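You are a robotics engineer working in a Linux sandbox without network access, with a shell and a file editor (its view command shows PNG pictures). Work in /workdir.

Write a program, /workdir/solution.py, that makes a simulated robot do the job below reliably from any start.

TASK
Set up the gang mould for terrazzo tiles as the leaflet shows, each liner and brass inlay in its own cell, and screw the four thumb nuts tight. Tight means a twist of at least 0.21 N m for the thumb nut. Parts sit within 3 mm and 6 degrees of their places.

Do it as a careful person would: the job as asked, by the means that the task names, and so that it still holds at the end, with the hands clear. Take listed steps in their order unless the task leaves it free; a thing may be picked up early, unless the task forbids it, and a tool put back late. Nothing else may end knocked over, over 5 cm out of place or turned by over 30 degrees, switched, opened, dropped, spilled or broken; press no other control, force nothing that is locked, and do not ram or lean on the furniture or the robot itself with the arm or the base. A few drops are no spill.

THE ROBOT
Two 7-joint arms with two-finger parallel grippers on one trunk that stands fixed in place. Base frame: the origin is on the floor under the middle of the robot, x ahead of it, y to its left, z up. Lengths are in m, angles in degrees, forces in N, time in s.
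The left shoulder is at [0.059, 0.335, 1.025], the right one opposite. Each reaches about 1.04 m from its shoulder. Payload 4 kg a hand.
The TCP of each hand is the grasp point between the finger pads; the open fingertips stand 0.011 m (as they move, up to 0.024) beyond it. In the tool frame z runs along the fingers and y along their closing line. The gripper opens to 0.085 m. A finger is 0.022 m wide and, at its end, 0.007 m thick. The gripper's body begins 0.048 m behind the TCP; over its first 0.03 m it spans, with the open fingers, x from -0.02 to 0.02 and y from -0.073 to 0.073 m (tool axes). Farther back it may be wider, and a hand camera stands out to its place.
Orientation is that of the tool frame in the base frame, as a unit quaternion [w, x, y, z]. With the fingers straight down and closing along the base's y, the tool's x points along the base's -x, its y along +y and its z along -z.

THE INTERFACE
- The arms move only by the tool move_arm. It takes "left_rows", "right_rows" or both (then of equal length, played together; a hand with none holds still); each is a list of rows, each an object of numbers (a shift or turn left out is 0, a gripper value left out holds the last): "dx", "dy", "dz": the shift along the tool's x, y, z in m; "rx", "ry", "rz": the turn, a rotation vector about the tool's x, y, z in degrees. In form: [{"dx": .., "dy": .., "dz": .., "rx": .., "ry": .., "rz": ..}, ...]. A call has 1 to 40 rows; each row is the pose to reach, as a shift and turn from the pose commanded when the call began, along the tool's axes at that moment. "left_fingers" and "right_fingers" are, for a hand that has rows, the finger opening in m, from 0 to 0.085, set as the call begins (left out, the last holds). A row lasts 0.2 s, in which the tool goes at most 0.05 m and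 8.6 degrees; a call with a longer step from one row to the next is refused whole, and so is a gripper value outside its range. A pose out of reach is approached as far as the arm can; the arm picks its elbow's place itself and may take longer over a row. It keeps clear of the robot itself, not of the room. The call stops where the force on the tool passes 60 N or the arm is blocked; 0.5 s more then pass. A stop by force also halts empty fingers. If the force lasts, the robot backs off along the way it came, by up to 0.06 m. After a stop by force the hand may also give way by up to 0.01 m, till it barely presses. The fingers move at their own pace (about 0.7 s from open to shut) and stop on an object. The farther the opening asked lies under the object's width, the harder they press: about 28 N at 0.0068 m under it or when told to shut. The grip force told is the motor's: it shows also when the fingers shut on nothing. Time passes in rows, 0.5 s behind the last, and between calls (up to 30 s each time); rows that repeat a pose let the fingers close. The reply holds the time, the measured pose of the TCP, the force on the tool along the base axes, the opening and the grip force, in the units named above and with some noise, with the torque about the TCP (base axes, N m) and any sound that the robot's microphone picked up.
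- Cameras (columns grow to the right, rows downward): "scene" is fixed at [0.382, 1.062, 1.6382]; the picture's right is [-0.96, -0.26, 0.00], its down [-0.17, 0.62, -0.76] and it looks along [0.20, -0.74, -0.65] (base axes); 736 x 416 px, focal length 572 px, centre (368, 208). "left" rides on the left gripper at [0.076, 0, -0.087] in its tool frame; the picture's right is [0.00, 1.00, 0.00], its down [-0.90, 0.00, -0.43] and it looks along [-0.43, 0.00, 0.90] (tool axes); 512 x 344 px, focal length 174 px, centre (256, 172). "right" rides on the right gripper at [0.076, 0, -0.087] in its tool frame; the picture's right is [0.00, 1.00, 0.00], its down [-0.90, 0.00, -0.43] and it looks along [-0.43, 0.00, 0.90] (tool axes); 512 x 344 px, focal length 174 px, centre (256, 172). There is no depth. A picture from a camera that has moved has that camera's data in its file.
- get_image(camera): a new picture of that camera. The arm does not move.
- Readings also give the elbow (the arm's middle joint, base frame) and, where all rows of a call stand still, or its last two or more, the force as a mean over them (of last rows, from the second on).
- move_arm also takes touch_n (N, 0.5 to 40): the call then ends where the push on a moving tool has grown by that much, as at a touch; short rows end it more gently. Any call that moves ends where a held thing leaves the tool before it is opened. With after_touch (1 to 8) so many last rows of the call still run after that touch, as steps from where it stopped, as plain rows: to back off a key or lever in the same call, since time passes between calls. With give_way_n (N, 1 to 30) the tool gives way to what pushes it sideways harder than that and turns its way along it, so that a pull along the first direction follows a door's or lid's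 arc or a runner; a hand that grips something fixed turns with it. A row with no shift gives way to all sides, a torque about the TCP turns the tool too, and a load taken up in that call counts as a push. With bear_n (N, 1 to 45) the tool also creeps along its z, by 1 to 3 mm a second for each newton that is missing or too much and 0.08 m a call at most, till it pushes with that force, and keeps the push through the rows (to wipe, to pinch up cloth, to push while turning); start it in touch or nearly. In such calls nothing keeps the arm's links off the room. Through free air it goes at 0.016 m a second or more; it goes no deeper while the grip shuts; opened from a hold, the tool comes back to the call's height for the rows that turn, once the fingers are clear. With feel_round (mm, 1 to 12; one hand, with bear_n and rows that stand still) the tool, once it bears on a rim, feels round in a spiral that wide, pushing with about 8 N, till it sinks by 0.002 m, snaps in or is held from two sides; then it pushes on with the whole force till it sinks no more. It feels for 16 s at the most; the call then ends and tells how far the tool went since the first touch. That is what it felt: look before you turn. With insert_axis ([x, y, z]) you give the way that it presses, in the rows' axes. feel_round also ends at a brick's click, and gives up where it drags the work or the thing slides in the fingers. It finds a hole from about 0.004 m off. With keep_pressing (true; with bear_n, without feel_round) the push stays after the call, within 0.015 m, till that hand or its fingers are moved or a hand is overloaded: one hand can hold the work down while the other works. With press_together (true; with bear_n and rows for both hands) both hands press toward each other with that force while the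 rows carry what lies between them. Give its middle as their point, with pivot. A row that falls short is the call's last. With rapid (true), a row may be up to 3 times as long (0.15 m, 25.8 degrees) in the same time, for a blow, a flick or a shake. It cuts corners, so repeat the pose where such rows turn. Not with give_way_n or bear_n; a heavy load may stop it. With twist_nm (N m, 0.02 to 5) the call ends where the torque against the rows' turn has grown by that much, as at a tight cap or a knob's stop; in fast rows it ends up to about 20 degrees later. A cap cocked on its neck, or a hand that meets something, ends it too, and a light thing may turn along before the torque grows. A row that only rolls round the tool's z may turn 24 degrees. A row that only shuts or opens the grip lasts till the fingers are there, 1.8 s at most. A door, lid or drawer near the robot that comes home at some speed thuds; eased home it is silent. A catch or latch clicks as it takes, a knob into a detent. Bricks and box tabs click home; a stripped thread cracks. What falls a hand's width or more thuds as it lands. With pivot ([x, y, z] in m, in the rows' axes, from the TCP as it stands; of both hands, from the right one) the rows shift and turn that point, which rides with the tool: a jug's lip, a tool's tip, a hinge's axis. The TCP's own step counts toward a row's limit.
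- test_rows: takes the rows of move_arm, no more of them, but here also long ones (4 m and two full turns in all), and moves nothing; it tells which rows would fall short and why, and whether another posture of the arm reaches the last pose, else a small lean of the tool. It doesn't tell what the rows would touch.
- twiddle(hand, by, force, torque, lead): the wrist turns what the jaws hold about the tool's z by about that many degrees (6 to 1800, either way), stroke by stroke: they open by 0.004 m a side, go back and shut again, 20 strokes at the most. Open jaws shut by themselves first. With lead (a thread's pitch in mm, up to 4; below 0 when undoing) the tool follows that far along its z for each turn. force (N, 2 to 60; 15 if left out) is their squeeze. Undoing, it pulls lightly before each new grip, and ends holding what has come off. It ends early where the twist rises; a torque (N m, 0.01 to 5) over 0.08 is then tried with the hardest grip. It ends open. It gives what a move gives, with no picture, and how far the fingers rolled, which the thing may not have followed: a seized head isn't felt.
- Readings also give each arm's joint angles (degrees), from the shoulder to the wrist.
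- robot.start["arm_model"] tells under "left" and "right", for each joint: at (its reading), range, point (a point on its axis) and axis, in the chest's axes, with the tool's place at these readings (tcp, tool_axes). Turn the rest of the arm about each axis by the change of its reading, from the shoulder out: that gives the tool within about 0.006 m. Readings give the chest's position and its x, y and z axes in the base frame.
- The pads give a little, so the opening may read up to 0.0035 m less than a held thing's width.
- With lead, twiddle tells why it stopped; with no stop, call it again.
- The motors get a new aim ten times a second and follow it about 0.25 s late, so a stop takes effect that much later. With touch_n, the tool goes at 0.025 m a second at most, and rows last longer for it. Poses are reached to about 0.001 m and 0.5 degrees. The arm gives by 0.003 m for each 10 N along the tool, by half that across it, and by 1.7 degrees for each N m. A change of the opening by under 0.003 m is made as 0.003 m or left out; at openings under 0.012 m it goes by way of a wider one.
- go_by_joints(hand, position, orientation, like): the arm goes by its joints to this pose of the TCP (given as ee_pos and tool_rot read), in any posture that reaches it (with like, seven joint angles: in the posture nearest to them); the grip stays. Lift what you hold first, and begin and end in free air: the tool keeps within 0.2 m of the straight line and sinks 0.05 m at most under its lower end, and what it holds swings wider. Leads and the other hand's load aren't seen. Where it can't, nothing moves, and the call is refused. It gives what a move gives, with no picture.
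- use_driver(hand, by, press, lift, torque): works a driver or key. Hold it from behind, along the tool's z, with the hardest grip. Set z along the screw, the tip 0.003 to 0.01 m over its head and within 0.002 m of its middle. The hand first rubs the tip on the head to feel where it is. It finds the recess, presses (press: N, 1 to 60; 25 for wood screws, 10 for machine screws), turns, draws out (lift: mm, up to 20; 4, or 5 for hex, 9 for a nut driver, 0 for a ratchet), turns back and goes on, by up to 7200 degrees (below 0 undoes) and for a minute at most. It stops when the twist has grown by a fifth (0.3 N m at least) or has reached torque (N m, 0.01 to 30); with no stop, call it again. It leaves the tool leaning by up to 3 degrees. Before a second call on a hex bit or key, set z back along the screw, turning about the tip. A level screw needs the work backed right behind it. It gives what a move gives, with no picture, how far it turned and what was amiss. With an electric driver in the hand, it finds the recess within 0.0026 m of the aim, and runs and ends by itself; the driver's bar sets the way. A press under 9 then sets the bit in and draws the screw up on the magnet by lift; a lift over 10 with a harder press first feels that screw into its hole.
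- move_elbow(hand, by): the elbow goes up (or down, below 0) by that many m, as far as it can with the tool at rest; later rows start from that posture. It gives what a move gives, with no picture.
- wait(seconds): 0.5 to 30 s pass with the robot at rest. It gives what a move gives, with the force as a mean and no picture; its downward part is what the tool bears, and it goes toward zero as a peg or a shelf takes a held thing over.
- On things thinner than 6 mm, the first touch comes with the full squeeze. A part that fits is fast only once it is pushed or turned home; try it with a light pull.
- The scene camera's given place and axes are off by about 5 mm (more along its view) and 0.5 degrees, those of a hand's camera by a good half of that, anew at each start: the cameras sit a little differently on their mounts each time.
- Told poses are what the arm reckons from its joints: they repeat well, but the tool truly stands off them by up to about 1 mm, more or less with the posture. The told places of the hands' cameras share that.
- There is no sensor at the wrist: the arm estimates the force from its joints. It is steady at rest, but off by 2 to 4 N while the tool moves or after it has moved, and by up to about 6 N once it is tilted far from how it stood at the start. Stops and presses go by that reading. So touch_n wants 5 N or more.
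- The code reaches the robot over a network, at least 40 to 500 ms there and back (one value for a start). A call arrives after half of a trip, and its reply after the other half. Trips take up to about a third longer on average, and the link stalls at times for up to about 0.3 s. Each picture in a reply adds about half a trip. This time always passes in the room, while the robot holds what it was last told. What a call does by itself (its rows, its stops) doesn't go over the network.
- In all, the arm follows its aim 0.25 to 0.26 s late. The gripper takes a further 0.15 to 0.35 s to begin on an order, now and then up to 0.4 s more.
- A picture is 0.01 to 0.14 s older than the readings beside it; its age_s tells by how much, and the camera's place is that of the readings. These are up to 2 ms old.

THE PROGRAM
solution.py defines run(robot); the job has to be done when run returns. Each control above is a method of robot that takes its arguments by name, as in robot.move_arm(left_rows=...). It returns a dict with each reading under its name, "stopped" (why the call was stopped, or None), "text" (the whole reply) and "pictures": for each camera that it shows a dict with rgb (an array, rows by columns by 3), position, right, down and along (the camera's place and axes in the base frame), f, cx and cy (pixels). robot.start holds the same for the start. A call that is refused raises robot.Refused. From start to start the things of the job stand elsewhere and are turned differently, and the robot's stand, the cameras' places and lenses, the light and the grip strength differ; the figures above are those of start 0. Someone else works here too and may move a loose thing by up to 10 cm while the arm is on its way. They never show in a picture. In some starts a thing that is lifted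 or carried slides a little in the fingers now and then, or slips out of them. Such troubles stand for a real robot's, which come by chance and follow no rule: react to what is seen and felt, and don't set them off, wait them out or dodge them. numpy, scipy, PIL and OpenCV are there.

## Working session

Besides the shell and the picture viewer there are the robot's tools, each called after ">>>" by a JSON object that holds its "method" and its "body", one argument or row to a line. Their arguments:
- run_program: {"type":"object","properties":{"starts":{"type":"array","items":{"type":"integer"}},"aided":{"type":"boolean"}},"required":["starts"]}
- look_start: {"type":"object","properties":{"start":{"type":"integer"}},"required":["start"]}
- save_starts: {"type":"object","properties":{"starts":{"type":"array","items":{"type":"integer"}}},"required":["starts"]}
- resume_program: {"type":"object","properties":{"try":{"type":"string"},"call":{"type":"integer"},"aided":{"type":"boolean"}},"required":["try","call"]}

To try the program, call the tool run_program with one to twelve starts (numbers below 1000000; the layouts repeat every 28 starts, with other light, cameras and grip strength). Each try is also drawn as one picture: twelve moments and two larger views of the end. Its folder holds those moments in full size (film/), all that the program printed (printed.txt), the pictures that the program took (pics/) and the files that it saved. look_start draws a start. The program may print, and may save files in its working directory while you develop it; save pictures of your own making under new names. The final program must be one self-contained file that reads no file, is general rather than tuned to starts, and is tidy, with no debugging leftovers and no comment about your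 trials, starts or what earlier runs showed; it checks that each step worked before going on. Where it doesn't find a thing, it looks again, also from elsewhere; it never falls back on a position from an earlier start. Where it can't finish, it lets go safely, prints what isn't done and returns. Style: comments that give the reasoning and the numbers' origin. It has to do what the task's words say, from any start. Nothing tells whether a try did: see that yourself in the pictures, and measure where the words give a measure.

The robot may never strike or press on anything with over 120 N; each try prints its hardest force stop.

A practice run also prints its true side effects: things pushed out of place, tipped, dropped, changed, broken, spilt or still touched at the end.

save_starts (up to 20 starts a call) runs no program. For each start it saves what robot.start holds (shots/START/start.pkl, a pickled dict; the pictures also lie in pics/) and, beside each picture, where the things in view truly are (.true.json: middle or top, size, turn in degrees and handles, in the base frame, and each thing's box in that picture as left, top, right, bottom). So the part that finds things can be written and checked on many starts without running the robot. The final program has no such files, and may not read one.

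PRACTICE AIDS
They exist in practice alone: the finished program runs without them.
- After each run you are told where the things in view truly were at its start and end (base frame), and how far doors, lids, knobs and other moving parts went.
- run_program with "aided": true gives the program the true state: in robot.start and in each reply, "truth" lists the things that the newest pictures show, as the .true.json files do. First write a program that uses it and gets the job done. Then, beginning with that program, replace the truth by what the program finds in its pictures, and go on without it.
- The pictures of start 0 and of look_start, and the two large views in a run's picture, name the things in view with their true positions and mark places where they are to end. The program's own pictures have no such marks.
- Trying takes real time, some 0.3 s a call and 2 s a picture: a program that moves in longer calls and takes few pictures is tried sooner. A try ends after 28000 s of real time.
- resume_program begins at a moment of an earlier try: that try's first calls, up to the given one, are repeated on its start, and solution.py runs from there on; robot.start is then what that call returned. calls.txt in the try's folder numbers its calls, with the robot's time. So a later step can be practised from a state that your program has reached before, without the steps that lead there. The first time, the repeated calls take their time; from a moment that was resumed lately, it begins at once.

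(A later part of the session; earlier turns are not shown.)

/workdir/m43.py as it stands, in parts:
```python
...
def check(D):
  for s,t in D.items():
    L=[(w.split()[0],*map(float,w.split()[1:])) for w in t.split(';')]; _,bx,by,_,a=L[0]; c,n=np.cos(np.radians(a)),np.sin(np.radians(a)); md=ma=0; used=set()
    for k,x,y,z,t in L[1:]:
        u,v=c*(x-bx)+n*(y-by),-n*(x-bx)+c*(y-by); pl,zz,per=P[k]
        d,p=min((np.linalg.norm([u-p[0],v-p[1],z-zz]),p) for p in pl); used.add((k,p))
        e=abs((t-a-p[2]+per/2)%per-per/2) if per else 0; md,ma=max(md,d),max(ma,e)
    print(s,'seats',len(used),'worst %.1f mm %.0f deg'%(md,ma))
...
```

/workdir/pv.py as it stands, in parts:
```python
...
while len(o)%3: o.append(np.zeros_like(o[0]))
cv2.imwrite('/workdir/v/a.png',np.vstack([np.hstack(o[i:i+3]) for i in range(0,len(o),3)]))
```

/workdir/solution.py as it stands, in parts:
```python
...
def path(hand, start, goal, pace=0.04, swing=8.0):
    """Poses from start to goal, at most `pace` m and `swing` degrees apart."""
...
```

```bash
cd /workdir && cp solution.py final_d.py && cat > m49.py <<'E'
from m43 import check
D={
187:"B 736 -83 767 -94;S 787 -86 765 86;T 687 -80 783 -94;S 687 -79 765 -94;T 787 -87 783 86;D 742 -25 772 -4;D 737 -83 772 -4;D 733 -140 772 -4;D 746 33 772 -4;D 728 -198 772 -4;o 735 3 769 179;r 743 3 758 -93;q 732 -54 769 -4;b 739 -54 758 -94;g 735 -112 757 -94;h 723 -169 769 -34",
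188:"B 738 69 767 -87;S 788 72 765 93;T 687 67 783 -87;S 687 67 765 -87;T 788 72 783 93;D 743 -46 772 -177;D 732 185 772 -177;D 736 128 772 3;D 737 70 772 -177;D 741 12 772 3;o 726 157 769 -130;r 734 157 758 -88;q 729 99 769 1;b 737 99 758 -89;g 740 41 757 -88;h 733 -19 769 -29",
189:"B 729 47 767 -89;S 679 46 765 -88;T 679 46 783 -89;S 778 48 765 91;T 778 49 783 -89;D 725 163 772 -178;D 728 105 772 -178;D 730 -11 772 2;D 729 47 772 -178;D 732 -69 772 2;o 719 134 769 -170;r 727 134 758 -88;q 721 76 769 -179;b 728 76 758 -89;g 730 18 757 -88;h 723 -41 769 151",
190:"B 730 64 767 -88;S 779 65 765 92;T 680 62 783 -88;S 680 61 765 -88;T 779 66 783 92;D 725 179 772 -178;D 727 121 772 -178;D 732 5 772 2;D 730 63 772 -178;D 734 -52 772 2;o 719 150 769 3;r 727 151 758 -88;q 721 92 769 -89;b 729 92 758 -88;g 731 34 757 -88;h 725 -24 769 93",
191:"B 724 162 767 -91;S 773 162 765 89;T 774 162 783 -91;S 674 163 765 -90;T 674 163 783 -91;D 725 279 772 -1;D 725 221 772 -1;D 724 163 772 180;D 724 105 772 179;D 723 47 772 0;o 717 250 769 49;r 725 250 758 -91;q 717 192 769 180;b 724 191 758 -90;g 724 134 757 -91;h 716 76 769 -151",
192:"B 732 150 767 -89;S 682 148 765 -89;T 783 150 783 -89;S 783 150 765 91;T 682 148 783 91;D 731 265 772 -179;D 732 207 772 -179;D 734 149 772 -179;D 734 91 772 -179;D 734 34 772 1;o 723 237 769 -123;r 731 237 758 -89;q 724 178 769 -89;b 732 179 758 -89;g 733 121 757 -89;h 727 62 769 92",
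193:"B 726 48 767 -85;S 776 52 765 95;T 676 43 783 -85;S 676 43 765 -85;T 776 53 783 96;D 715 163 772 -174;D 721 106 772 -174;D 732 -11 772 6;D 726 47 772 -174;D 737 -68 772 5;o 711 133 769 162;r 718 134 758 -84;q 716 75 769 6;b 724 76 758 -84;g 729 19 757 -84;h 726 -40 769 -145",
194:"B 731 14 767 -79;S 780 23 765 102;T 779 24 783 -78;S 682 4 765 -79;T 682 4 783 -78;D 742 -43 772 11;D 731 14 772 11;D 708 128 772 11;D 720 71 772 -169;D 753 -100 772 -169;o 706 99 769 104;r 714 100 758 -78;q 717 40 769 102;b 725 43 758 -78;g 736 -15 757 -78;h 741 -74 769 162",
195:"B 727 157 767 -87;S 776 158 765 93;T 776 159 783 -87;S 676 154 765 -88;T 676 155 783 -87;D 721 272 772 -177;D 723 214 772 -177;D 726 156 772 -177;D 730 98 772 -177;D 731 40 772 -177;o 715 243 769 -27;r 723 243 758 -87;q 717 185 769 -87;b 725 185 758 -87;g 728 127 757 -87;h 723 68 769 154",
196:"B 742 42 767 -84;S 792 47 765 96;T 692 37 783 -84;S 693 36 765 -84;T 792 48 783 -84;D 730 157 772 -173;D 735 99 772 -174;D 750 -16 772 7;D 744 41 772 -174;D 757 -74 772 6;o 726 127 769 -23;r 733 128 758 -84;q 732 69 769 7;b 739 70 758 -83;g 746 13 757 -83;h 745 -46 769 -84",
197:"B 741 -7 767 -96;S 691 -2 765 -96;T 791 -12 783 -96;S 791 -12 765 84;T 691 -1 783 -96;D 754 109 772 -6;D 741 -7 772 -6;D 735 -65 772 -6;D 748 51 772 174;D 730 -122 772 -6;o 742 80 769 54;r 750 80 758 -95;q 737 22 769 -6;b 744 22 758 -95;g 739 -36 757 -96;h 724 -92 769 -156",
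198:"B 713 14 767 -87;S 663 10 765 -87;T 763 16 783 -86;S 763 17 765 93;T 663 10 783 -87;D 714 14 772 4;D 710 72 772 4;D 717 -45 772 4;D 706 130 772 -176;D 721 -102 772 4;o 700 101 769 145;r 708 101 758 -87;q 704 43 769 3;b 711 43 758 -87;g 715 -15 757 -86;h 711 -75 769 -26",
}
check(D)
E
python3 m49.py; python3 - <<'E'
import glob,os,cv2,numpy as np
o=[]
for s in range(187,199):
    F=sorted(glob.glob(f'/workdir/runs/049_start{s}/pics/*.png'),key=lambda f:int(os.path.basename(f).split('_')[0]))
    im=cv2.imread(F[-4]); im=(255*(im/255.)**0.75).astype('uint8'); cv2.putText(im,str(s),(5,22),0,0.8,(0,0,255),2); o.append(im)
cv2.imwrite('/workdir/v/a.png',np.vstack([np.hstack(o[i:i+3]) for i in range(0,12,3)]))
o=[]
for s in range(187,199):
    f=sorted(glob.glob(f'/workdir/runs/049_start{s}/film/11_*.png'))[0]
    im=cv2.imread(f); h,w=im.shape[:2]; im=cv2.resize(im[int(.08*h):int(.85*h),int(.15*w):int(.8*w)],(512,344)); cv2.putText(im,str(s),(5,22),0,0.8,(0,255,255),2); o.append(im)
cv2.imwrite('/workdir/v/b.png',np.vstack([np.hstack(o[i:i+3]) for i in range(0,12,3)]))
E
cmp solution.py runs/049_start198/solution.py && echo same; grep -nE "open\(|pickle|truth|note\(|state\(|dump\(|^import|^from" solution.py
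```

```text
187 seats 15 worst 2.0 mm 1 deg
188 seats 15 worst 1.7 mm 2 deg
189 seats 15 worst 2.0 mm 1 deg
190 seats 15 worst 1.4 mm 1 deg
191 seats 15 worst 1.7 mm 1 deg
192 seats 15 worst 2.2 mm 1 deg
193 seats 15 worst 1.5 mm 1 deg
194 seats 15 worst 1.6 mm 1 deg
195 seats 15 worst 2.4 mm 1 deg
196 seats 15 worst 2.9 mm 1 deg
197 seats 15 worst 1.2 mm 1 deg
198 seats 15 worst 2.2 mm 1 deg
same
10:import functools
11:import itertools
13:import cv2
14:import numpy as np
15:from scipy.spatial import ConvexHull, KDTree
16:from scipy.spatial.transform import Rotation
```

View /workdir/v/a.png

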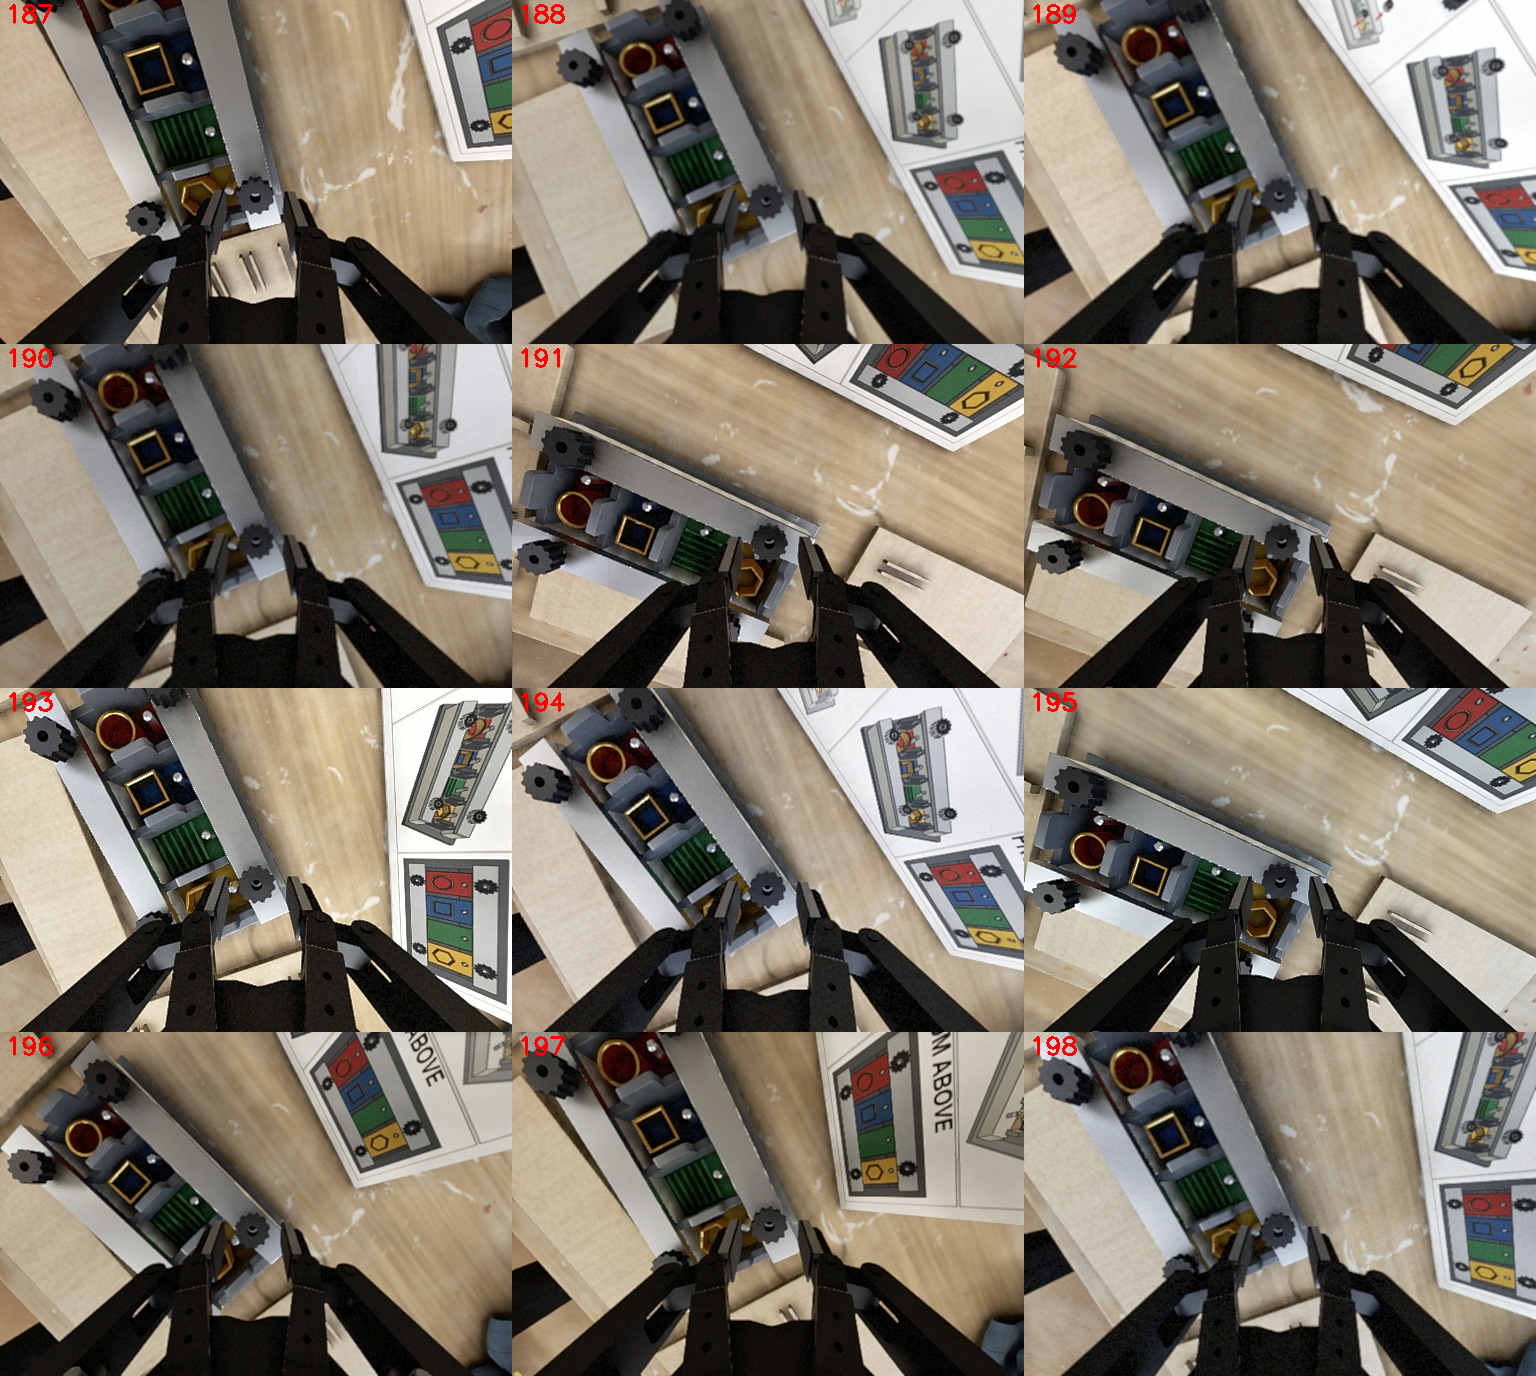

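View /workdir/v/b.png

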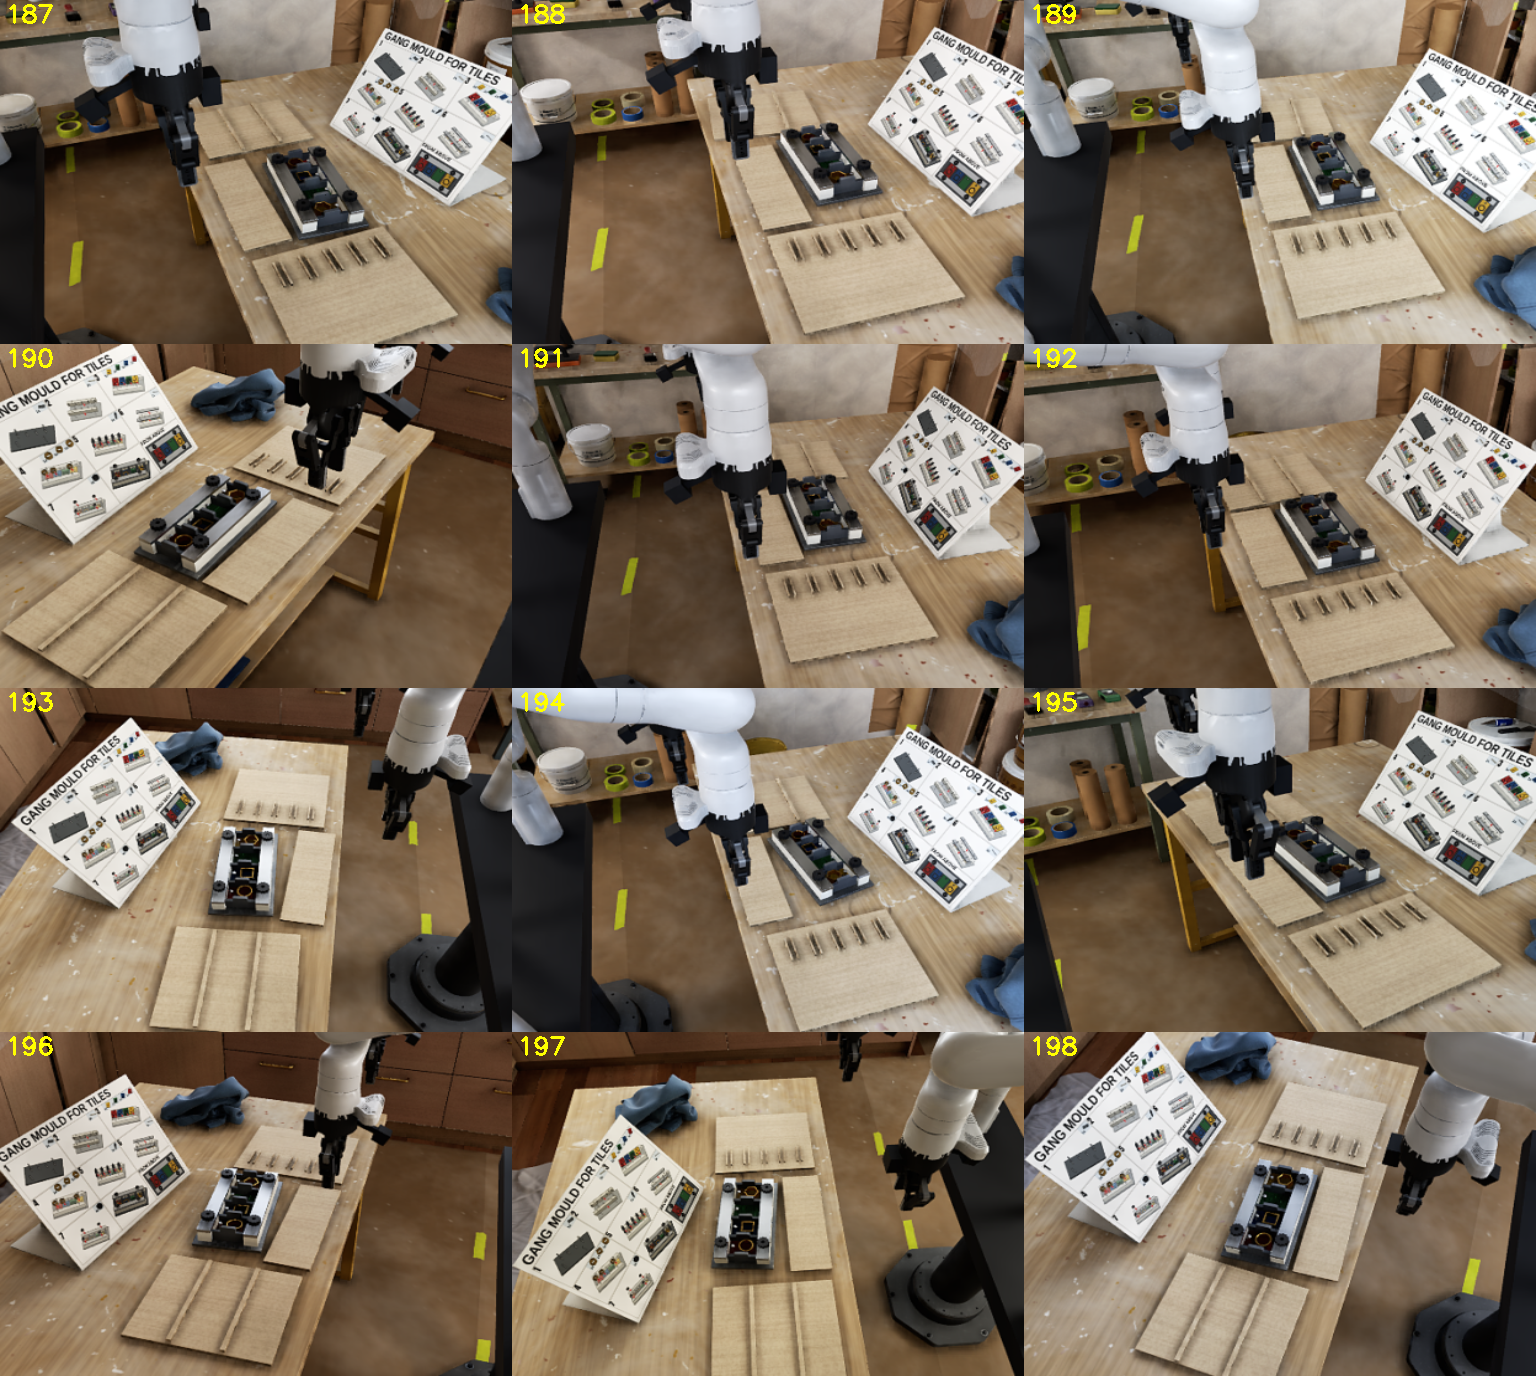

